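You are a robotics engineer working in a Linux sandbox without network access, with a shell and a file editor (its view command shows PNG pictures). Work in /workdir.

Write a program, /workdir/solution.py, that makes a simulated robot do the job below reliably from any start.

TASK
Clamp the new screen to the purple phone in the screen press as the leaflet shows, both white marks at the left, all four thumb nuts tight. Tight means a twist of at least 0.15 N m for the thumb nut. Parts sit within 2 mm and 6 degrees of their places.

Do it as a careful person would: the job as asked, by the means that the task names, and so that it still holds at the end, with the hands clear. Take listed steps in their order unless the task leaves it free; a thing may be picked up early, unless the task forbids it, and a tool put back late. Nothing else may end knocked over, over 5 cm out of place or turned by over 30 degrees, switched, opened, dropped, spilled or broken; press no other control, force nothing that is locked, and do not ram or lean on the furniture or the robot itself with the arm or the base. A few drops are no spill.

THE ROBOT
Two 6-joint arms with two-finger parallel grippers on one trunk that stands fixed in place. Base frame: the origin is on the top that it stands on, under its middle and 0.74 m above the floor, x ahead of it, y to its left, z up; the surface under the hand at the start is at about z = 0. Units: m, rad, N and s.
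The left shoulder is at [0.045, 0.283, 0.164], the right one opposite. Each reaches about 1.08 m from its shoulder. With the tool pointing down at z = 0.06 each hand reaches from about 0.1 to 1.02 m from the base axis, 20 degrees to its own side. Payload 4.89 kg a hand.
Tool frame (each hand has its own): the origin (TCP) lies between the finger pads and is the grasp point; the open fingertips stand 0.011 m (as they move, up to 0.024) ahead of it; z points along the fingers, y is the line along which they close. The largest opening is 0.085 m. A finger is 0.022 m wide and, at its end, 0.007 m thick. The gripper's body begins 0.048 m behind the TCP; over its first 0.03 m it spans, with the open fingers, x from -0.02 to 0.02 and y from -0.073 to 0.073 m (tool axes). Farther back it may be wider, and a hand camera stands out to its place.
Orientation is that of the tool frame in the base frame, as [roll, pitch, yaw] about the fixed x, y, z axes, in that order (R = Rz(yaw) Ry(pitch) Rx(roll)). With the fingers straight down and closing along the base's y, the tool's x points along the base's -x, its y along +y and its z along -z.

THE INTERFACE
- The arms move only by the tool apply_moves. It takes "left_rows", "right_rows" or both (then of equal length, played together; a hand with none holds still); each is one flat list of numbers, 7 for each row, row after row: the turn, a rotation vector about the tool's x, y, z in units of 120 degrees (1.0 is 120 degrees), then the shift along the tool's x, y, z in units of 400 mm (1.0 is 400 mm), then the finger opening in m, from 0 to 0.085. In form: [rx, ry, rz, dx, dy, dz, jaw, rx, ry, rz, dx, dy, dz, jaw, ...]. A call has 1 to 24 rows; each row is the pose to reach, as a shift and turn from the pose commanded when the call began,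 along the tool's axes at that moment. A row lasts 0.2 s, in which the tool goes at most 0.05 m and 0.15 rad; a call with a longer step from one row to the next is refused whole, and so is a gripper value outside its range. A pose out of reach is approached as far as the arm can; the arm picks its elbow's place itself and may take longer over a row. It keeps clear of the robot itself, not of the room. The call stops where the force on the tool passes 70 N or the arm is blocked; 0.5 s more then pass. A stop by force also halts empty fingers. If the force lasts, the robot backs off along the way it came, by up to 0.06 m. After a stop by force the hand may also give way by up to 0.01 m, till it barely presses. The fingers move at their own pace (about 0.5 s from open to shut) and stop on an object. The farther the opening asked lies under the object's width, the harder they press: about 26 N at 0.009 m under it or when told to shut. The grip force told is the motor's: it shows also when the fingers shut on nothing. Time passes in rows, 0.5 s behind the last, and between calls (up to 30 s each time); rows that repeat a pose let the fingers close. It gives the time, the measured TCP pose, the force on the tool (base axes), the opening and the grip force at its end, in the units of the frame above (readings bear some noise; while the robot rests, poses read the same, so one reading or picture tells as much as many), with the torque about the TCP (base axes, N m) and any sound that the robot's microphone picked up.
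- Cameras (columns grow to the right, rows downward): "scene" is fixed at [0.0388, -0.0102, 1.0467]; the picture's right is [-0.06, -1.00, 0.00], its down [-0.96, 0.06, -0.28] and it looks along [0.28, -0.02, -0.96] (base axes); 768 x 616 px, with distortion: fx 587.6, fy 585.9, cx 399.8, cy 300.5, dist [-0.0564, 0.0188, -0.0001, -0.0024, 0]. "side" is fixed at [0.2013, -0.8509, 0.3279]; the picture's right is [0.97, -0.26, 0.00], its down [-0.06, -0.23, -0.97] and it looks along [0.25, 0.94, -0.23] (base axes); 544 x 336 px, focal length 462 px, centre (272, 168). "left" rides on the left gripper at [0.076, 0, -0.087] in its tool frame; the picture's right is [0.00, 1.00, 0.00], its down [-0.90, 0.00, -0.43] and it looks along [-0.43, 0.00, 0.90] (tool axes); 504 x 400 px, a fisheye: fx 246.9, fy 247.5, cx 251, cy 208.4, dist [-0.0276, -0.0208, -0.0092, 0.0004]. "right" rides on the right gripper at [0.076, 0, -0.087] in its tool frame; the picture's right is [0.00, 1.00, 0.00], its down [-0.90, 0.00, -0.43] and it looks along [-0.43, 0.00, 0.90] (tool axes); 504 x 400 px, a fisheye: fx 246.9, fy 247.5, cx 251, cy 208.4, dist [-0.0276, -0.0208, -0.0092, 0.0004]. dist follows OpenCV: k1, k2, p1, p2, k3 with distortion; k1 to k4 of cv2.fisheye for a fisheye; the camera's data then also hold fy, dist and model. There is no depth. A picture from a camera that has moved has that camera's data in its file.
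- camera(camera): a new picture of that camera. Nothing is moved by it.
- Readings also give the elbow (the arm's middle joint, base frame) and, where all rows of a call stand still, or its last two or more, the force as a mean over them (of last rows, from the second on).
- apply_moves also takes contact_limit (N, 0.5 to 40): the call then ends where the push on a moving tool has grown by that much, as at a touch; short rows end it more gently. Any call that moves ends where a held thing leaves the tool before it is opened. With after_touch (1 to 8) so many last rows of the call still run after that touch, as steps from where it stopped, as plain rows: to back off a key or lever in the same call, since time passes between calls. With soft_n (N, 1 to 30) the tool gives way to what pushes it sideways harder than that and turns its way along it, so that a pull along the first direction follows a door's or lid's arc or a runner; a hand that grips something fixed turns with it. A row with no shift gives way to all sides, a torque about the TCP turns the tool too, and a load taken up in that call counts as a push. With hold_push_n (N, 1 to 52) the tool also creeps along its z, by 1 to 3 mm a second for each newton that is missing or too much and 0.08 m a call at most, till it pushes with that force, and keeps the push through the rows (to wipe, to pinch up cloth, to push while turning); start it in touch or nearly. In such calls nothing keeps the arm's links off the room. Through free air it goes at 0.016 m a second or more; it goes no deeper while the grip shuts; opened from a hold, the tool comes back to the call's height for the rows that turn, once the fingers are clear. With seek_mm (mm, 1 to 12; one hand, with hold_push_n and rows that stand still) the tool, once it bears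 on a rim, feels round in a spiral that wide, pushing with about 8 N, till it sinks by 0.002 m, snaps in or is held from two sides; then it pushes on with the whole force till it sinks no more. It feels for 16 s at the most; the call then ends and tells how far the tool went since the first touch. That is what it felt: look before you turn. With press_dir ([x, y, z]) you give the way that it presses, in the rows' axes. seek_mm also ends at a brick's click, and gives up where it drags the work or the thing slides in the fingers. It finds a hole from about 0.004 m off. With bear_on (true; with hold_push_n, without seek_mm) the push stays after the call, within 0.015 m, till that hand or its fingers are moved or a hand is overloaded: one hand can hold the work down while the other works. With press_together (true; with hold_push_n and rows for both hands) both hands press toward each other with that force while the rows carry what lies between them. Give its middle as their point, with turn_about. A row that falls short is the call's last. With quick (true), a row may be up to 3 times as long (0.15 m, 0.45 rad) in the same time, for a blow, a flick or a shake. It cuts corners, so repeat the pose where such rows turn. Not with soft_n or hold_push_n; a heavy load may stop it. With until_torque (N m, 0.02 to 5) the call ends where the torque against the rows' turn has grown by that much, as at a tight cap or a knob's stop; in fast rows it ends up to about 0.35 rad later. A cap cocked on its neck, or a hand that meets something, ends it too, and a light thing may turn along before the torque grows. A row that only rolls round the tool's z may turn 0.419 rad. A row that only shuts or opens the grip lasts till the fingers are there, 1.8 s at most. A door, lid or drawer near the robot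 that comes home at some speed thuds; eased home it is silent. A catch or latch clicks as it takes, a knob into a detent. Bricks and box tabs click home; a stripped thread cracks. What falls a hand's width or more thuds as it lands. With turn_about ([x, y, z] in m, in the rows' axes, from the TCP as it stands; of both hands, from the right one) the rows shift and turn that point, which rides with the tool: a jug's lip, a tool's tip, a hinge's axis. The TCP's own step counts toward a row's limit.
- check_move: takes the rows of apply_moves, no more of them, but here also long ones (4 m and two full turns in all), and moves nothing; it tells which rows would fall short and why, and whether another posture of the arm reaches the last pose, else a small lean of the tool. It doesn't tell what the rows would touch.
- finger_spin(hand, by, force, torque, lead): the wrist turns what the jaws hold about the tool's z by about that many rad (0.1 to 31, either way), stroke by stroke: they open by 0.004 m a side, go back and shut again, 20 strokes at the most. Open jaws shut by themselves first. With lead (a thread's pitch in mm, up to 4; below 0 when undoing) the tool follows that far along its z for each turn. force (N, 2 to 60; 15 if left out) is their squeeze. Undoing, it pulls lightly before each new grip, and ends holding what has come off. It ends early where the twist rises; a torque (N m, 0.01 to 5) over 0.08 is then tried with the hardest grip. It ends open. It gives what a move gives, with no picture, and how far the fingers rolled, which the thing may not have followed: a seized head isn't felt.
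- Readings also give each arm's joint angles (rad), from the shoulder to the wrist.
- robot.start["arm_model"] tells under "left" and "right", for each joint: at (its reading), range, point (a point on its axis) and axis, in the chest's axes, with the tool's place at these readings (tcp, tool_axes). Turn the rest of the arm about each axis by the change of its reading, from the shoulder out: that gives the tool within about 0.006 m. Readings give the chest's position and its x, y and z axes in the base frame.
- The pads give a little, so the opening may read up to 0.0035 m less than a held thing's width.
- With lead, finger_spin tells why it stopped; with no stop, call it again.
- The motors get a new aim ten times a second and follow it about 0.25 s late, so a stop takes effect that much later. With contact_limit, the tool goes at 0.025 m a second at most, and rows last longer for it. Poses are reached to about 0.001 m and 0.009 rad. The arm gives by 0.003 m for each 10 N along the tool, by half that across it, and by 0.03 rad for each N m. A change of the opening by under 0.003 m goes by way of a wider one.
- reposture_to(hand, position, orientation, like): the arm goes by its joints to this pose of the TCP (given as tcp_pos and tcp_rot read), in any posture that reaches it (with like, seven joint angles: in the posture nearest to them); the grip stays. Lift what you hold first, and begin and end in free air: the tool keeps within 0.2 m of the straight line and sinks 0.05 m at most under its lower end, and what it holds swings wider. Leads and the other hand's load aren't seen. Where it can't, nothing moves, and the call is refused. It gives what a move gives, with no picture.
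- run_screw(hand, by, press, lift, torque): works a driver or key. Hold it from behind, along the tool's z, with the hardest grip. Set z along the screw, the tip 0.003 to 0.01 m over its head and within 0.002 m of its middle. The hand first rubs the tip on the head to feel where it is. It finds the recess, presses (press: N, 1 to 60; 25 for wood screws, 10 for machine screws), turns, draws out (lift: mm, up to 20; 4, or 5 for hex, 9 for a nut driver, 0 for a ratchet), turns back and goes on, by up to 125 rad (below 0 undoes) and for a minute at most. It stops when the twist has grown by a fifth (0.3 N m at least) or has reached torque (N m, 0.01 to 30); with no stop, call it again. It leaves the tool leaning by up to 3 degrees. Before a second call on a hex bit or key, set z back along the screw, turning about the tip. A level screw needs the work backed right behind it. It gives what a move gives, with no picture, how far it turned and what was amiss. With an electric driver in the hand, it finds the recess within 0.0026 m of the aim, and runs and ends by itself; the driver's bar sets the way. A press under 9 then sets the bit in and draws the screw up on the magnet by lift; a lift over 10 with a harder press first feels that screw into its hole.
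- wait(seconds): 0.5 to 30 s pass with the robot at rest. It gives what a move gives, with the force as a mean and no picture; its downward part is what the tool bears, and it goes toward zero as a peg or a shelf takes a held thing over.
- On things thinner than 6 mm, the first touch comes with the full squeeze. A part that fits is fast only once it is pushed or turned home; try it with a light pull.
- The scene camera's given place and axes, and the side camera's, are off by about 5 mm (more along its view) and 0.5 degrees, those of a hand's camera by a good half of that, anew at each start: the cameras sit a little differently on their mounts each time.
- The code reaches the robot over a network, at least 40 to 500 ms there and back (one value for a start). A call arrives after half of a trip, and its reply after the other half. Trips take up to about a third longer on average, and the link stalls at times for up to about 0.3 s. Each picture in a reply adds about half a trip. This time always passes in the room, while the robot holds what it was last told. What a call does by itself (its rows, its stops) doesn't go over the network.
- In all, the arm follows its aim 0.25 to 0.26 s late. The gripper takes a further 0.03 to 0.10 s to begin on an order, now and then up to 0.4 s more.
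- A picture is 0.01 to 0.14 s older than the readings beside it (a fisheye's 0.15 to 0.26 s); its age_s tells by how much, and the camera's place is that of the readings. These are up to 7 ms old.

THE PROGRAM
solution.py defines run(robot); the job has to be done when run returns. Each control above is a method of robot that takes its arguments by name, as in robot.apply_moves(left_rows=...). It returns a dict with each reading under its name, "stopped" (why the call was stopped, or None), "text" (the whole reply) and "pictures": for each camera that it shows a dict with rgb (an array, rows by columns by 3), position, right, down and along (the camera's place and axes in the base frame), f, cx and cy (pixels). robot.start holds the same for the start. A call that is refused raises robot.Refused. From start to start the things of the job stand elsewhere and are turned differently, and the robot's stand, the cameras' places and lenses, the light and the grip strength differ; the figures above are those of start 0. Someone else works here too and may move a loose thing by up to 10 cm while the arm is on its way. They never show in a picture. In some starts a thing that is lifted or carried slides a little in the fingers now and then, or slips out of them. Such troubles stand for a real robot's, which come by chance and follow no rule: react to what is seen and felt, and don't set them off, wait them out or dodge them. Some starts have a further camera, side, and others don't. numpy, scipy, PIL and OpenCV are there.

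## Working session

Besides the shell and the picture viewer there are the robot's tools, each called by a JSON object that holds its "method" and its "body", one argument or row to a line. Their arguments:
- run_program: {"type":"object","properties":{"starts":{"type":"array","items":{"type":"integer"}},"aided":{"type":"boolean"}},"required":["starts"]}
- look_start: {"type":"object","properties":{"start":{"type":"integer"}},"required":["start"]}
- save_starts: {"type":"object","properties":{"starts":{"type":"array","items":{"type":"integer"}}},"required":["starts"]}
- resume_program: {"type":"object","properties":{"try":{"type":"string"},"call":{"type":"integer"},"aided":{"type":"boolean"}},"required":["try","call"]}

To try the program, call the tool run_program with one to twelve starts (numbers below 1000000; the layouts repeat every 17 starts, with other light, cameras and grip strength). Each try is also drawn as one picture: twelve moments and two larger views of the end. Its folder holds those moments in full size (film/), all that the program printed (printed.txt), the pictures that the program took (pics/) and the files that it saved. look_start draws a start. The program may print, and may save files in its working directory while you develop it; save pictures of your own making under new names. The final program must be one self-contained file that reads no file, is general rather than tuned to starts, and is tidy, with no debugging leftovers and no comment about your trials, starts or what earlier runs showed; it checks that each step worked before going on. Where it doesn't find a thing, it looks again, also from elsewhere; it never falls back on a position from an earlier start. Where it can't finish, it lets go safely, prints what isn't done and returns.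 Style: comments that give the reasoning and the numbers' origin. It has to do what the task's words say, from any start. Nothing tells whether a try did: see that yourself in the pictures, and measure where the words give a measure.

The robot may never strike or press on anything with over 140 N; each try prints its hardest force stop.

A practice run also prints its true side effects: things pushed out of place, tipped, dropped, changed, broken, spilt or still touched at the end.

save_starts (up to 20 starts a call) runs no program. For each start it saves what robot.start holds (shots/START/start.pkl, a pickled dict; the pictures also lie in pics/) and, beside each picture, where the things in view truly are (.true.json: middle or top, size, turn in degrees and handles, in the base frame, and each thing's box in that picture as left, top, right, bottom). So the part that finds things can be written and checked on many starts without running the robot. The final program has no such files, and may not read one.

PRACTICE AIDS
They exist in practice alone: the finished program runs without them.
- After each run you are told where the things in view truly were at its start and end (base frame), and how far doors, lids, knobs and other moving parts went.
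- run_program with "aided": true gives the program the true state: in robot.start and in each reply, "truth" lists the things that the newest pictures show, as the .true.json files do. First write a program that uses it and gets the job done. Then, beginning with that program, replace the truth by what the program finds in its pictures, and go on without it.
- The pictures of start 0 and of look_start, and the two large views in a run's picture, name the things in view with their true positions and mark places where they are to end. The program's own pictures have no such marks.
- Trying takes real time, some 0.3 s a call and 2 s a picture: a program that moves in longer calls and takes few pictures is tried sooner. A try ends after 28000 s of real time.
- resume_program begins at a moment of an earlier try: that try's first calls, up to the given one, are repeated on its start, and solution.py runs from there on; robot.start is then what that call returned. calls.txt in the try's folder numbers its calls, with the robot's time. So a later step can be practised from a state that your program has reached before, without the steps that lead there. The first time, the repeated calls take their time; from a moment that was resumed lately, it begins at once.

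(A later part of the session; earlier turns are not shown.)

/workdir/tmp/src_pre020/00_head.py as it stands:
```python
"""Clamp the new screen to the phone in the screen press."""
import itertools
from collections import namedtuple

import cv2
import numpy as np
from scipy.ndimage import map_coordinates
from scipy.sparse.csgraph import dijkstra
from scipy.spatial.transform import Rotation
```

```bash
cd /workdir && cat src/00_head.py src/05_parts.py src/10_arm.py
```

```text
"""Clamp the new screen to the phone in the screen press."""
import itertools
from collections import namedtuple
from contextlib import suppress

import cv2
import numpy as np
from scipy.ndimage import map_coordinates
from scipy.sparse.csgraph import dijkstra
from scipy.spatial.transform import Rotation


# --------------------------------------------------------------------------------------
# The kit. Sizes are in metres, measured in close pictures and by touch. A part's frame has
# its origin in the middle of its underside and x along its length.
# --------------------------------------------------------------------------------------
SIZE = {'press': (0.176, 0.124, 0.014), 'mat': (0.180, 0.160, 0.003),
        'phone': (0.132, 0.060, 0.008), 'screen': (0.128, 0.056, 0.002),
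        'pad': (0.131, 0.059, 0.004), 'plate': (0.131, 0.059, 0.008),
        'bar': (0.112, 0.018, 0.010), 'buffer': (0.018, 0.018, 0.010),
        'nut': (0.025, 0.025, 0.014)}
NUT_HUB, HUB_RADIUS = 0.0045, 0.008                 # a nut's wheel stands this high on its hub
RADIUS = {'buffer': 0.0087, 'nut': 0.0124}          # as their edges show
SLABS = ('phone', 'screen', 'pad', 'plate')         # the leaflet's steps 2 to 5
MARKED = ('phone', 'screen')
RINGS = ('buffer', 'nut')
COUNT = {'press': 1, 'phone': 1, 'screen': 1, 'pad': 1, 'plate': 1, 'bar': 2, 'buffer': 4, 'nut': 4}
MAT_OFFSET = 0.235                                  # of each mat from the middle between them
RISER, RISER_OFFSET = (0.044, 0.110, 0.012), 0.047  # two blocks on each mat carry the slabs

# In the press's frame its label runs along the edge at -y, so the white marks belong at -x.
STUDS = [(x, y) for x in (-0.036, 0.036) for y in (-0.046, 0.046)]
STUD_TOP = 0.064
NEST_INNER, NEST_OUTER, NEST_ARM_END, NEST_TOP = (0.0665, 0.0305), (0.0765, 0.0384), 0.050, 0.032
# Height of each part's underside in the finished stack.
SEAT = {'phone': 0.014, 'screen': 0.021, 'pad': 0.023, 'plate': 0.027, 'bar': 0.035,
        'buffer': 0.045, 'nut': 0.055}

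# The leaflet's sheet, from the middle of its lower edge: half width, lean back and height.
LEAFLET_HALF, LEAFLET_DEPTH, LEAFLET_TOP = 0.212, 0.150, 0.270

# What isn't part of the job keeps its place by the mats: ranges of x and y from the middle
# between the mats, and heights.
FURNITURE = {'left wall': ((-1.5, 1.0), (0.60, 1.2), 2.0), 'back wall': ((0.415, 1.0), (-2.0, 2.0), 2.0),
             'cup': ((0.285, 0.390), (-0.425, -0.320), 0.125), 'bottle': ((0.275, 0.355), (0.46, 0.54), 0.21),
             'other kit, small parts': ((-0.10, 0.14), (-0.58, -0.43), 0.03),
             'other kit, posts': ((-0.045, 0.05), (-0.465, -0.44), 0.085),
             'other kit, tall parts': ((-0.11, 0.165), (-1.2, -0.505), 0.21),
             'other kit, leaflet': ((0.18, 0.42), (-1.2, -0.66), 0.29)}
WORKTOP = (-0.37, 0.40), (-0.43, 0.58)              # where loose parts may lie, likewise


# --------------------------------------------------------------------------------------
# Geometry
# --------------------------------------------------------------------------------------
UP = np.array([0.0, 0.0, 1.0])


def wrap(angle, period=2 * np.pi):
    return (angle + period / 2) % period - period / 2


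def turn(vector):
    """Rotation matrix of a rotation vector."""
    return cv2.Rodrigues(np.asarray(vector, float))[0]


def turn_of(matrix):
    """Rotation vector of a rotation matrix."""
    return Rotation.from_matrix(matrix).as_rotvec()


class Pose:
    """A place p and axes R (columns) in some frame."""

    def __init__(self, p, R=None):
        self.p = np.array(p, float)
        self.R = np.eye(3) if R is None else R

    @staticmethod
    def flat(x, y, z=0.0, yaw=0.0):
        return Pose([x, y, z], turn(UP * yaw))

    @property
    def yaw(self):
        return np.arctan2(self.R[1, 0], self.R[0, 0])

    def __matmul__(self, other):
        return Pose(self.out(other.p), self.R @ other.R)

    def inverse(self):
        return Pose(-self.R.T @ self.p, self.R.T)

    def out(self, points):
        return np.asarray(points) @ self.R.T + self.p

    def into(self, points):
        return (np.asarray(points) - self.p) @ self.R

    def moved(self, shift):
        return Pose(self.p + shift, self.R)

    def nudged(self, step):
        """Shifted by step[:3] and turned by step[3:], both in its own axes."""
        return Pose(self.out(step[:3]), self.R @ turn(step[3:]))

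    def apart(self, other):
        """Distance on the plan."""
        return np.linalg.norm((self.p - other.p)[:2])


HALF_TURN = Pose.flat(0, 0, 0, np.pi)


def rolled(angle):
    return Pose([0, 0, 0], turn([angle, 0, 0]))


def middle(kind, pose):
    return pose @ Pose([0, 0, SIZE[kind][2] / 2])


def tool_axes(heading, lean=0.0, roll=0.0):
    """Fingers down, the camera's side (tool x) towards `heading`. A lean about the closing
    line moves the wrist away from the camera's side, a roll towards one finger."""
    c, s = np.cos(heading), np.sin(heading)
    return np.array([[c, s, 0], [s, -c, 0], [0, 0, -1.0]]) @ turn([roll, 0, 0]) @ turn([0, lean, 0])


def tip_reach(opening):
    """How far the fingertips stand ahead of the TCP (measured by touching the bench)."""
    return np.interp(opening, [0.0, 0.018, 0.025, 0.040, 0.056, 0.060, 0.070, 0.085],
                     [0.0239, 0.0242, 0.0240, 0.0225, 0.0198, 0.0189, 0.0160, 0.0107])


# --------------------------------------------------------------------------------------
# The arms as chains of balls
# --------------------------------------------------------------------------------------
# The right arm, from robot.start["arm_model"]; the left one is its mirror image.
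ARM_BASE = np.array([0.06, -0.42, 0.164])
UPPER_ARM, FOREARM, SIDE_STEP, WRIST_LINK, HAND_LENGTH = 0.425, 0.392, 0.134, 0.100, 0.242
# Joint ranges (swing, shoulder, elbow, three of the wrist), a little inside the real ones
# and away from the stretched elbow and the straight wrist, where steering is poor.
JOINT_LOW = np.array([-2.9, -1.60, 0.25, -1.10, 0.45, -2.98])
JOINT_HIGH = np.array([2.9, 1.90, 2.82, 4.70, 2.69, 2.98])


def chain(start, end, radius, count):
    return np.c_[np.linspace(start, end, count), np.full(count, radius)]


# The trunk as the pictures show it: a foot, a bracket and a pole that leans backwards.
TRUNK = np.vstack([[[0, 0, 0.025, 0.053]],
                   chain([-0.10, 0.012, 0.08], [0.064, 0.012, 0.08], 0.02, 9),
                   chain([-0.10, -0.012, 0.08], [0.064, -0.012, 0.08], 0.02, 9),
                   chain([0, 0, 0.10], [-0.17, 0, 0.80], 0.028, 22)])


def hand_balls(opening):
    """Balls (x, y, z, radius) round the gripper and its camera, in the tool frame."""
    tip, half = tip_reach(opening), opening / 2
    finger = np.array([[x, half + y, tip - back, r] for x in (-0.007, 0.0, 0.007)
                       for y, back, r in ((0.0035, 0.004, 0.0045), (0.004, 0.012, 0.005),
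                                          (0.006, 0.025, 0.007))]
                      + [[0, half + 0.014, tip - 0.044, 0.016],
                         [0, 0.047 + 0.11 * opening, -0.066, 0.018],
                         [0, 0.016 + half / 2, -0.050, 0.019]])
    body = [[0, 0, -0.088, 0.042], [0, 0, -0.125, 0.040],
            [0.078, 0, -0.102, 0.030], [0.045, 0, -0.128, 0.022]]
    return np.vstack([finger, finger * [1, -1, 1, 1], body])


class Linkage:
    """One arm's kinematics in the posture that it starts in. A configuration is (swing,
    reach and height of the wrist, the wrist's pitch, bend and roll): straight lines between
    configurations go round the arm's own base and keep an upright tool upright."""
    FOOT, INNER, OUTER = 3, 15, 26                  # the balls up to the shoulder, elbow and wrist

    def __init__(self, side):
        self.mirror = np.array([1.0, 1.0 if side == 'right' else -1.0, 1.0])
        self.base = ARM_BASE * self.mirror

    def config(self, pose):
        """The configuration for a tool pose; NaN where the wrist can't get there."""
        x, z = pose.R[:, 0] * self.mirror, pose.R[:, 2] * self.mirror
        wrist = pose.p * self.mirror - HAND_LENGTH * z - ARM_BASE
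        distance = np.hypot(wrist[0], wrist[1])
        if distance < SIDE_STEP + 0.01:
            return np.full(6, np.nan)
        swing = wrap(np.arctan2(wrist[1], wrist[0]) - np.arcsin(SIDE_STEP / distance))
        ahead = np.array([np.cos(swing), np.sin(swing), 0])
        pitch = np.arctan2(-z @ ahead, -z[2])
        link = np.cos(pitch) * ahead - np.sin(pitch) * UP
        wrist = wrist - WRIST_LINK * link
        return np.array([swing, wrist @ ahead, wrist[2], pitch, np.arccos(z @ np.cross(UP, ahead)),
                         np.arctan2(-x @ np.cross(z, link), -x @ link)])

    def frames(self, configs):
        swing, reach, height, pitch, bend, roll = np.atleast_2d(configs).T[:, :, None]
        ahead = np.cos(swing) * [1, 0, 0] + np.sin(swing) * [0, 1, 0]
        side = np.cross(UP, ahead)
        link = np.cos(pitch) * ahead - np.sin(pitch) * UP
        z = np.cos(bend) * side - np.sin(bend) * (np.sin(pitch) * ahead + np.cos(pitch) * UP)
        x = -np.cos(roll) * link - np.sin(roll) * np.cross(z, link)
        wrist = ARM_BASE + reach * ahead + height * UP
        tcp = wrist + SIDE_STEP * side + WRIST_LINK * link + HAND_LENGTH * z
        x, z = x * self.mirror, z * self.mirror
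        return ahead, side, link, wrist, tcp * self.mirror, np.stack([x, np.cross(z, x), z], -1)

    def pose(self, config):
        tcp, axes = self.frames(config)[-2:]
        return Pose(tcp[0], axes[0])

    def joints(self, configs):
        swing, reach, height, pitch, bend, roll = np.atleast_2d(configs).T
        elbow = np.arccos(np.clip((reach ** 2 + height ** 2 - UPPER_ARM ** 2 - FOREARM ** 2)
                                  / (2 * UPPER_ARM * FOREARM), -1, 1))
        shoulder = np.arctan2(reach, height) - np.arctan2(
            FOREARM * np.sin(elbow), UPPER_ARM + FOREARM * np.cos(elbow))
        return np.stack([swing, shoulder, elbow, shoulder + elbow - pitch, bend, roll], -1)

    def in_range(self, configs):
        joints = self.joints(configs)
        return np.all((joints > JOINT_LOW) & (joints < JOINT_HIGH), axis=1)

    def balls(self, configs, carried):
        """Centres (configuration, ball, 3) and radii of the arm's links, followed by those of
        `carried`, balls in the tool frame. The radii are the housings' in the pictures."""
        ahead, side, link, wrist, tcp, axes = self.frames(configs)
        shoulder = self.joints(configs)[:, 1:2]
        base = ARM_BASE + 0 * ahead
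        elbow = base + UPPER_ARM * (np.sin(shoulder) * ahead + np.cos(shoulder) * UP)
        outer = wrist + SIDE_STEP * side
        links = [(base - 0.13 * UP, base, 0.065, 3),
                 (base + 0.06 * side, base + 0.155 * side, 0.062, 3),
                 (base + 0.138 * side, elbow + 0.138 * side, 0.052, 10),
                 (elbow + 0.155 * side, elbow + 0.01 * side, 0.062, 3),
                 (elbow + 0.007 * side, wrist + 0.007 * side, 0.044, 10),
                 (wrist - 0.015 * side, outer, 0.043, 4),
                 (outer - 0.015 * link, outer + WRIST_LINK * link, 0.043, 3)]
        centres = [np.linspace(a, b, n, axis=1) * self.mirror for a, b, _, n in links]
        carried = np.vstack([chain([0, 0, -0.257], [0, 0, -0.165], 0.043, 4), carried])
        centres.append(tcp[:, None] + carried[:, :3] @ axes.transpose(0, 2, 1))
        radii = [np.full(n, r) for _, _, r, n in links] + [carried[:, 3]]
        return np.concatenate(centres, 1), np.concatenate(radii)


def ball_gap(centres, radii, others, other_radii):
    """Per configuration, the least gap between two sets of balls."""
    a, b = centres.astype(np.float32), others.astype(np.float32)
    square = (a * a).sum(-1)[..., None] + (b * b).sum(-1)[..., None, :] - 2 * a @ np.swapaxes(b, -1, -2)
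    return ((np.sqrt(np.abs(square)) - other_radii.astype(np.float32)).min(2) - radii).min(1)
```

```bash
cd /workdir && cat src/40_job.py src/50_run.py
```

```text
# --------------------------------------------------------------------------------------
# The job
# --------------------------------------------------------------------------------------
FACING = -np.pi / 2             # the press's yaw with its label towards the robot
ORDER = SLABS + ('bar',) + RINGS
PITCH = 1.0                     # mm, of the 6 mm studs
RUN_DOWN = 26.0                 # rad: 4.1 mm of the 5.4 mm from a thread's start to the buffer
# N m. The stages end half as high again as the 0.15 asked. The fingers may slip on a nut at
# that twist, so the test whether it still turns is made a little lower.
STAGES, PROOF = (0.07, 0.14, 0.22), 0.19
FAST_ANGLE = 0.8                # rad: the fingers give this much on a nut that doesn't turn
TRIES = 8
# Pushes (N) that count as a touch. Parts that fit the nest closely rub on it with 4 N.
TOUCH = {'phone': 9, 'screen': 4, 'pad': 9, 'plate': 9, 'bar': 6, 'buffer': 6, 'nut': 4}
# Heights over the seat that count as home where that is more than 2 mm. The fingertips meet
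# the phone before the screen does; a buffer that is well on its stud slides the rest when let go;
# a nut drops 3.5 mm over the stud's end before its thread bites.
HOME = {'screen': 0.005, 'buffer': 0.008, 'nut': 0.0078}


class Job:
    def __init__(self, robot):
        self.robot = robot
        self.arms = [Arm(robot, 'left'), Arm(robot, 'right')]
        self.cameras = Cameras(robot, self.arms)
        self.bench = self.planner = self.chooser = self.lookout = None
        self.tight = False

    def survey(self):
        """Find the bench, the press and what parts show. Where the start's pictures don't do,
        the hands draw up and back, which frees the fixed camera's view and widens their own."""
        views = {name: self.cameras.view(name, self.robot.start['pictures'][name]) for name in self.cameras.names}
        self.bench = self.cameras.find_bench(views)
        for _ in range(2):
            if self.bench is None:
                for arm in self.arms:
                    arm.slide(arm.tool.moved(0.05 * UP + 0.15 * (arm.link.base - arm.tool.p) * [1, 1, 0]))
                views = {name: self.cameras.look(name) for name in self.cameras.names}
                self.bench = self.cameras.find_bench(views)
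        if self.bench is None:
            raise Trouble("the mats can't be found")
        self.planner = Planner(self.bench, self.arms)
        self.chooser = Chooser(self.bench, self.planner)
        self.lookout = Lookout(self.cameras, self.chooser)
        self.lookout.find_press(views.values())
        for view in views.values():
            self.bench.notice(view)

    def persist(self, step, *arguments):
        """Do a step; after trouble, get clear and try again."""
        for attempt in range(TRIES):
            try:
                if attempt:
                    self.recover()
                return step(*arguments)
            except (Trouble, self.robot.Refused) as trouble:
                print(f'Trouble: {trouble}')
        raise Trouble(f'{TRIES} tries failed')

    @staticmethod
    def rise(arm):
        if headroom(arm.tool, arm.load) > 0.005:
            top = way_up(arm.tool, arm.out, arm.load)[-1]
            arm.slide(arm.tool.moved(0.012 * arm.out), 0.004)       # slowly past the walls and studs
            arm.slide(top)
        arm.out = UP

    def let_go(self, arm):
        load, arm.load, arm.out = arm.load, None, steepest(arm.tool.R)
        arm.set_jaws(span(load.kind, load.pose.inverse()) + SPARE)
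        self.rise(arm)

    def work_free(self, arm):
        """Lift a load that may be wedged, and leave it if it is: it must not take the press with
        it, which weighs 7.7 N. Tells whether it came free."""
        place, kind = arm.tool @ arm.load.pose, arm.load.kind
        wedged = arm.slide(arm.tool.moved(0.04 * UP), 0.004, soft_n=3, contact_limit=6)
        if wedged:
            self.lookout.doubt(kind, place.p)
            self.let_go(arm)
        return not wedged

    def recover(self):
        """Leave both hands empty at travelling height."""
        for arm in self.arms:
            if arm.load and not arm.holding:        # the call ended where the part fell
                self.lookout.last_seen[arm.load.kind] = arm.tool.p
                self.lookout.doubt(arm.load.kind, arm.tool.p)
                arm.load = None
            elif not arm.load and abs(arm.gap - arm.opening) > 0.003:   # shut on something
                arm.set_jaws(np.clip(arm.gap + SPARE, arm.opening, OPEN))
            elif arm.load and headroom(arm.tool, arm.load) > 0.015:
                self.work_free(arm)
            self.rise(arm)
            if arm.load:
                self.set_down(arm)

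    # ---- the press ----
    def face_press(self):
        """Turn the press if its label doesn't face the robot: the leaflet's left and the robot's
        left are then the same."""
        if not self.lookout.label_known:
            raise Trouble('no camera gets near enough to the press')
        centre = self.bench.press.p
        for _ in range(4):
            angle = wrap(FACING - self.bench.press.yaw)
            if abs(angle) < np.pi / 4:
                return
            self.turn_press(centre, angle if abs(angle) < 1.8 else angle / 2)
        raise Trouble("the press doesn't turn")

    def turn_press(self, centre, angle):
        """Hold one end of the nest and turn the press flat on the bench (lifted, it would sag in
        the fingers), round a point near `centre` where its corners pass the things beside it."""
        def swing(pivot, hold):
            press = self.bench.press
            return [Pose.flat(*pivot, press.yaw + angle * share) @ hold for share in np.linspace(0, 1, 19)]

        rim = np.c_[rectangle(*SIZE['press'][:2], 0.002, 0.012)[:, :2], np.zeros(40)]
        beside = self.bench.mats + [part.box for part in self.bench.loose]

        def squeeze(pivot):
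            swept = np.vstack([pose.out(rim) for pose in swing(pivot, Pose([0, 0, 0.001]))])
            return 0.1 * np.linalg.norm(pivot - centre) - min(0.012, *(box.distance(swept).min() for box in beside))

        pivot = min(centre + corners(*[np.linspace(-0.024, 0.024, 7)] * 2, [0]), key=squeeze)
        # The nest's end is 0.077 m across; at this height the tips stay 2 mm over the base.
        ends = [Pose([x, 0, 0.0325], tool_axes(heading)) for x in (-0.0635, 0.0635) for heading in (0, np.pi)]

        def awkward(option):
            arm, hold = option
            poses = [self.bench.press @ hold] + swing(pivot, hold)
            rolls = np.array([arm.link.config(pose)[5] for pose in poses])
            unwinds = np.abs(np.diff(rolls)).max() > 1
            cost = self.planner.cost(arm, poses + way_up(poses[0]), OPEN) + self.chooser.failures(arm, poses[0])
            return np.inf if unwinds else cost

        arm, hold = min(itertools.product(self.arms, ends), key=awkward)
        if np.isinf(awkward((arm, hold))):
            raise Trouble('no arm can turn the press')
        arm.opening = OPEN
        self.planner.travel(arm, way_up(self.bench.press @ hold)[-1], swing(pivot, hold)[::6])
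        self.lookout.track_press(self.cameras.look(arm.side))
        self.go_down(arm, self.bench.press @ hold, 0.02)
        arm.set_jaws(0.0)
        if abs(arm.gap - 2 * NEST_OUTER[1]) > 0.004:
            raise Trouble('the fingers missed the nest')
        poses = swing(pivot, hold)
        stopped = arm.slide(poses[0], 0.005) or arm.play(poses[1:])
        turned = arm.tool @ hold.inverse()
        self.bench.press = Pose.flat(*turned.p[:2], 0, turned.yaw)
        arm.set_jaws(OPEN)
        self.rise(arm)
        self.lookout.track_press(self.cameras.look(arm.side))
        if stopped:
            raise Trouble(f'turning the press was stopped ({stopped})')

    # ---- taking a part ----
    def go_down(self, arm, goal, height, out=UP):
        """Bring the open fingers down round something, aiming anew at that height over the goal."""
        before, arm.out = goal.moved(out * height / out[2]), out
        touched = arm.slide(before, 0.005, contact_limit=6)
        if not touched:
            arm.settle(before, 0.0015)
            touched = arm.slide(goal, 0.004, contact_limit=6)
        if (arm.tool.p - goal.p)[2] > 0.004:
            self.chooser.failed.append((arm, goal))
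            raise Trouble('the fingers met something on their way down' if touched else 'the arm fell short')
        if not touched:
            arm.settle(goal, 0.0008)

    @staticmethod
    def touch_down(arm, goal, beyond):
        """Go down till something is touched, at most that far under the goal. The last stretch
        is slow, since the arm's mass makes even 25 mm a second a hard knock."""
        touched = arm.slide(goal.moved(0.007 * UP), 0.005, contact_limit=3)
        return touched or arm.slide(goal.moved(-beyond * UP), 0.001, contact_limit=3)

    def drag(self, part):
        """Pull a part that can't be gripped into the open by the friction of the fingertips."""
        plan = self.chooser.dragging(part)
        self.lookout.doubt(part.kind, part.pose.p + (plan[2] if plan else 0))
        if plan is None:
            raise Trouble(f'no arm can reach the {part.kind}')
        arm, touch, shift = plan
        self.chooser.failed.append((arm, touch))    # if it has to be done again, then differently
        arm.opening = 0.0
        self.planner.travel(arm, way_up(touch)[-1], [touch, touch.moved(shift)])
        if self.touch_down(arm, touch, 0.012):
            for _ in range(round(np.linalg.norm(shift) / 0.03)):
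                arm.slide(arm.tool.moved(0.03 * shift / np.linalg.norm(shift)), 0.002, hold_push_n=4,
                          press_dir=(-arm.tool.R[2]).tolist())
        self.rise(arm)

    def reach_for(self, kind):
        """Bring a hand over a part of this kind. Gives the part and a grip, once the part has
        been examined, or measured from about where that grip begins."""
        part, seen_by = self.lookout.candidate(kind), None
        for _ in range(5):
            self.lookout.last_seen[kind] = part.pose.p
            grip = NO_GRIP if part.askew else self.chooser.picking(part, self.seats(kind))
            if grip is NO_GRIP and part.examined:
                grip = self.chooser.rescuing(part)
            if grip is NO_GRIP:
                if part.examined:
                    self.drag(part)
                else:
                    self.lookout.doubt(kind, part.pose.p)
                part = self.lookout.candidate(kind)
                continue
            arm, way = grip.arm, way_up(part.pose @ grip.hold, grip.out)
            sure = part.examined or arm is seen_by and np.linalg.norm(way[-1].p - arm.tool.p) < 0.03
            arm.opening = grip.opening
            self.planner.travel(arm, way[-1], way)
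            if sure:
                return part, grip
            part, seen_by = self.lookout.locate(arm, part), arm
        raise Trouble(f'no grip is found for the {kind}')

    def pick(self, part, grip):
        arm, kind, goal = grip.arm, part.kind, part.pose @ grip.hold
        try:
            self.go_down(arm, goal, max(SIZE[kind][2], 0.016 * part.askew) + 0.004, grip.out)
            arm.set_jaws(0.0)
            # An askew part may shift between the fingers; it will be looked at again anyway.
            if not arm.holding or not part.askew and not -0.004 < arm.gap - SIZE[kind][1] < 0.0025:
                self.chooser.failed.append((arm, goal))
                gap = arm.gap
                arm.set_jaws(grip.opening)
                raise Trouble(f'the fingers shut to {gap:.4f} m, which is not the width of the {kind}')
        except Trouble:
            self.lookout.doubt(kind, part.pose.p)
            raise
        # The pads centre and square the part; along and into them it stays where it lay.
        axes = grip.hold.R.T @ turn(UP * np.arctan2(-grip.hold.R[0, 1], grip.hold.R[1, 1]) * (kind in RINGS))
        centre = Pose(arm.tool.into(middle(kind, part.pose).p) * [1, 0, 1], axes)
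        arm.load = Part(kind, centre @ Pose([0, 0, -SIZE[kind][2] / 2]))
        self.bench.loose = [other for other in self.bench.loose if other.pose.apart(part.pose) > 0.01]
        if grip.direct:
            self.lookout.note_load(arm)
        if part.askew and not self.work_free(arm):
            self.chooser.failed.append((arm, goal))
            raise Trouble(f'the {kind} is wedged')
        self.rise(arm)

    # ---- putting it down ----
    def seats(self, kind):
        return [self.bench.press @ seat for seat in self.bench.seats(kind)]

    def carry(self, arm, seat, spins=False):
        way = way_up(seat @ arm.load.pose.inverse(), UP, arm.load)
        self.planner.travel(arm, way[-1], way + all_round(way[0]) * spins)

    @staticmethod
    def hover(arm, seat, height, within):
        """Hold the load still at this height over a seat."""
        goal = seat.moved(height * UP) @ arm.load.pose.inverse()
        if arm.slide(goal, 0.01, contact_limit=6):
            raise Trouble(f'the {arm.load.kind} met something on its way down')
        arm.settle(goal, within)

    @staticmethod
    def lower(arm, seat):
        """Go down till the load touches or is 1.5 mm under its seat, giving way to what pushes
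        it sideways. Gives the height over the seat at which it ends."""
        goal = seat @ arm.load.pose.inverse()
        arm.slide(arm.towards(goal.moved(-0.0015 * UP)), 0.001, soft_n=1.5, contact_limit=TOUCH[arm.load.kind])
        return (arm.tool.p - goal.p)[2]

    @staticmethod
    def feel(arm, seat):
        """Let the load, which rests on a rim or a stud's end, feel round for its way in."""
        arm.play([arm.tool] * 3, hold_push_n=10, seek_mm=4, press_dir=(-arm.tool.R[2]).tolist())
        return ((arm.tool @ arm.load.pose).p - seat.p)[2]

    def set_down(self, arm):
        """Lay the load on a bare spot, to be taken anew from there."""
        kind = arm.load.kind
        release, rest = self.chooser.resting_place(arm, self.seats(kind))
        if release is None:
            raise Trouble(f'no place to set the {kind} down')
        self.carry(arm, release)
        self.touch_down(arm, release @ arm.load.pose.inverse(), 0.002)
        self.let_go(arm)
        self.bench.loose.append(Part(kind, rest, 2.0))
        if kind in self.lookout.doubts:
            self.lookout.doubt(kind, rest.p)

    def insert(self, arm, seat):
        """Put the load into the nest or over the studs; `seat` is in the press's frame."""
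        kind = arm.load.kind
        entry, home = NEST_TOP if kind in SLABS else STUD_TOP, HOME.get(kind, 0.002)
        for _ in range(3):
            for height in sorted({STUD_TOP, entry}, reverse=True):
                self.hover(arm, self.bench.press @ seat, height + 0.008 - SEAT[kind], 0.003)
                self.lookout.check_load(arm)
            goal = self.bench.press @ seat
            self.hover(arm, goal, entry + 0.003 - SEAT[kind], 0.0007)
            height = self.lower(arm, goal)
            if height < home and kind == 'screen':  # nothing guides it, and its recess leaves 0.7 mm
                self.hover(arm, goal, height + 0.0008, 0.0004)
            if height < home or kind != 'screen' and self.feel(arm, goal) < home:
                return
        raise Trouble(f"the {kind} doesn't go into its place")

    def fit(self, kind):
        """Fetch the next part of this kind and put it in its place. One that lies upside down
        takes two moves to be righted."""
        if not self.bench.missing(kind):
            return
        for _ in range(6):
            part, grip = self.reach_for(kind)
            self.pick(part, grip)
            arm = grip.arm
            goal = self.chooser.placing(arm, arm.load, self.seats(kind))[1] if grip.direct else None
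            if goal is not None:
                break
            self.set_down(arm)
        else:
            raise Trouble(f"the {kind} can't be brought to the press")
        part = Part(kind, self.bench.press.inverse() @ goal)
        self.carry(arm, goal, kind == 'nut')
        self.insert(arm, part.pose)
        self.bench.fitted.append(part)
        if kind == 'nut':
            self.run_down(arm)
        else:
            self.let_go(arm)
        self.lookout.verify(arm, part)

    def stand_over(self, kind, seat):
        """Bring the handier arm over a fitted part, and see that it is there. Gives the arm, an
        upright hold and the part's pose as seen."""
        while self.bench.missing(kind):
            self.fit(kind)
        part = min((part for part in self.bench.fitted if part.kind == kind), key=lambda part: part.pose.apart(seat))
        ways = [(arm, hold, way_up(self.bench.press @ seat @ hold)) for arm in self.arms for hold in holds(kind, 0.0)]
        arm, hold, way = min(ways, key=lambda option: self.planner.cost(option[0], option[2], opening_for(kind)))
        arm.opening = opening_for(kind)
        self.planner.travel(arm, way[-1], way + all_round(way[0]) * (kind == 'nut'))
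        return arm, hold, self.lookout.verify(arm, part)

    def centre_screen(self):
        """The screen may have come to lie on the phone's rim, up to 2.5 mm off. Then the shut
        fingertips slide it home, overshooting by what the arm gives."""
        seat = Pose.flat(*self.bench.fitted[0].pose.p[:2], SEAT['screen'])
        for allowed in (0.0013, 0.0013, 0.0016, 0.002):
            arm, hold, seen = self.stand_over('screen', seat)
            distance = seen.apart(seat)
            if distance < allowed:
                return
            arm.set_jaws(0.0)
            # It is pushed by its marked half, since the mark is what was measured.
            touch = self.bench.press @ seen @ Pose([-0.012, 0, SIZE['screen'][2] + tip_reach(0)], hold.R)
            self.touch_down(arm, touch, 0.003)
            shift = self.bench.press.R @ (seat.p - seen.p) * [1, 1, 0] * (1 + 0.0006 / distance)
            arm.slide(arm.tool.moved(shift), 0.0005, hold_push_n=4)
            self.rise(arm)
        raise Trouble("the screen doesn't stay in the middle")

    # ---- the nuts ----
    def spin(self, arm, angle, torque):
        """Turn the nut between the fingers clockwise by this angle, or till it takes this twist.
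        Gives how far the fingers went, and whether the twist was reached."""
        arm.load, arm.opening, total = None, opening_for('nut'), 0.0
        for _ in range(3):                          # a call lasts for about three turns
            reply = arm.read(self.robot.finger_spin(hand=arm.side, by=angle - total, torque=torque, lead=PITCH))
            total, why = total + reply['fingers rolled'], reply['stopped']
            if why or total > angle - 1:
                break
        if why and 'twist' not in why and 'too hard' not in why:
            raise Trouble(f'turning a nut was stopped ({why})')
        return total, bool(why)

    def run_down(self, arm):
        """Spin a nut down to just over its buffer. Tightened alone, it would lever the bar's
        other end up so far that no nut could be started there."""
        self.spin(arm, RUN_DOWN, STAGES[0])
        self.rise(arm)

    def tighten(self, seat, torque):
        """Twist a nut to the torque. Gives the angle that this took."""
        arm, hold, _ = self.stand_over('nut', seat)
        self.go_down(arm, self.bench.press @ seat.moved(0.0005 * UP) @ hold, 0.016)
        angle, resisted = self.spin(arm, 18, torque)
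        self.rise(arm)
        if not resisted:
            raise Trouble('a nut turns without getting tight')
        return angle

    def tighten_all(self):
        """Crosswise and by stages, so that the screen is pressed evenly. Tightening one nut
        eases others, so up to three more rounds follow, till none of them turns any more."""
        seats = [Pose.flat(*STUDS[k], SEAT['nut']) for k in (0, 3, 1, 2)]
        for torque in STAGES + (PROOF,) * 3:
            angles = [self.persist(self.tighten, seat, torque) for seat in seats]
            if torque == PROOF and max(angles) < FAST_ANGLE:
                break
        self.tight = True

    def withdraw(self):
        """End with both hands empty and well over the bench. A part that can't be taken to a
        bare spot is set down straight below."""
        try:
            if self.lookout:
                self.recover()
        except (Trouble, self.robot.Refused) as trouble:
            print(f'Trouble: {trouble}')
        for arm in self.arms:
            held, arm.load = arm.load, None
            if held:
                arm.slide(Pose(arm.tool.p * [1, 1, 0], arm.tool.R), 0.005, contact_limit=4)
                arm.set_jaws(opening_for(held.kind))
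            self.rise(arm)
            if arm.tool.p[2] < 0.2:
                arm.slide(arm.tool.moved(0.06 * UP), contact_limit=10)

    def undone(self):
        left = [f'fit the {kind} ({self.bench.missing(kind) if self.bench else COUNT[kind]} to go)'
                for kind in ORDER if not self.bench or self.bench.missing(kind)]
        return left + ['tighten the nuts'] * (not self.tight)

    def work(self):
        self.survey()
        for arm in self.arms:
            self.persist(self.lookout.calibrate, arm)
        self.persist(self.face_press)
        for kind in ORDER:
            while self.bench.missing(kind):
                self.persist(self.fit, kind)
            if kind == 'screen':
                self.persist(self.centre_screen)
        self.tighten_all()


def run(robot):
    job = Job(robot)
    try:
        job.work()
    except (Trouble, robot.Refused) as trouble:
        print(f'Giving up: {trouble}. Not done: {", ".join(job.undone())}.')
    finally:
        job.withdraw()
```

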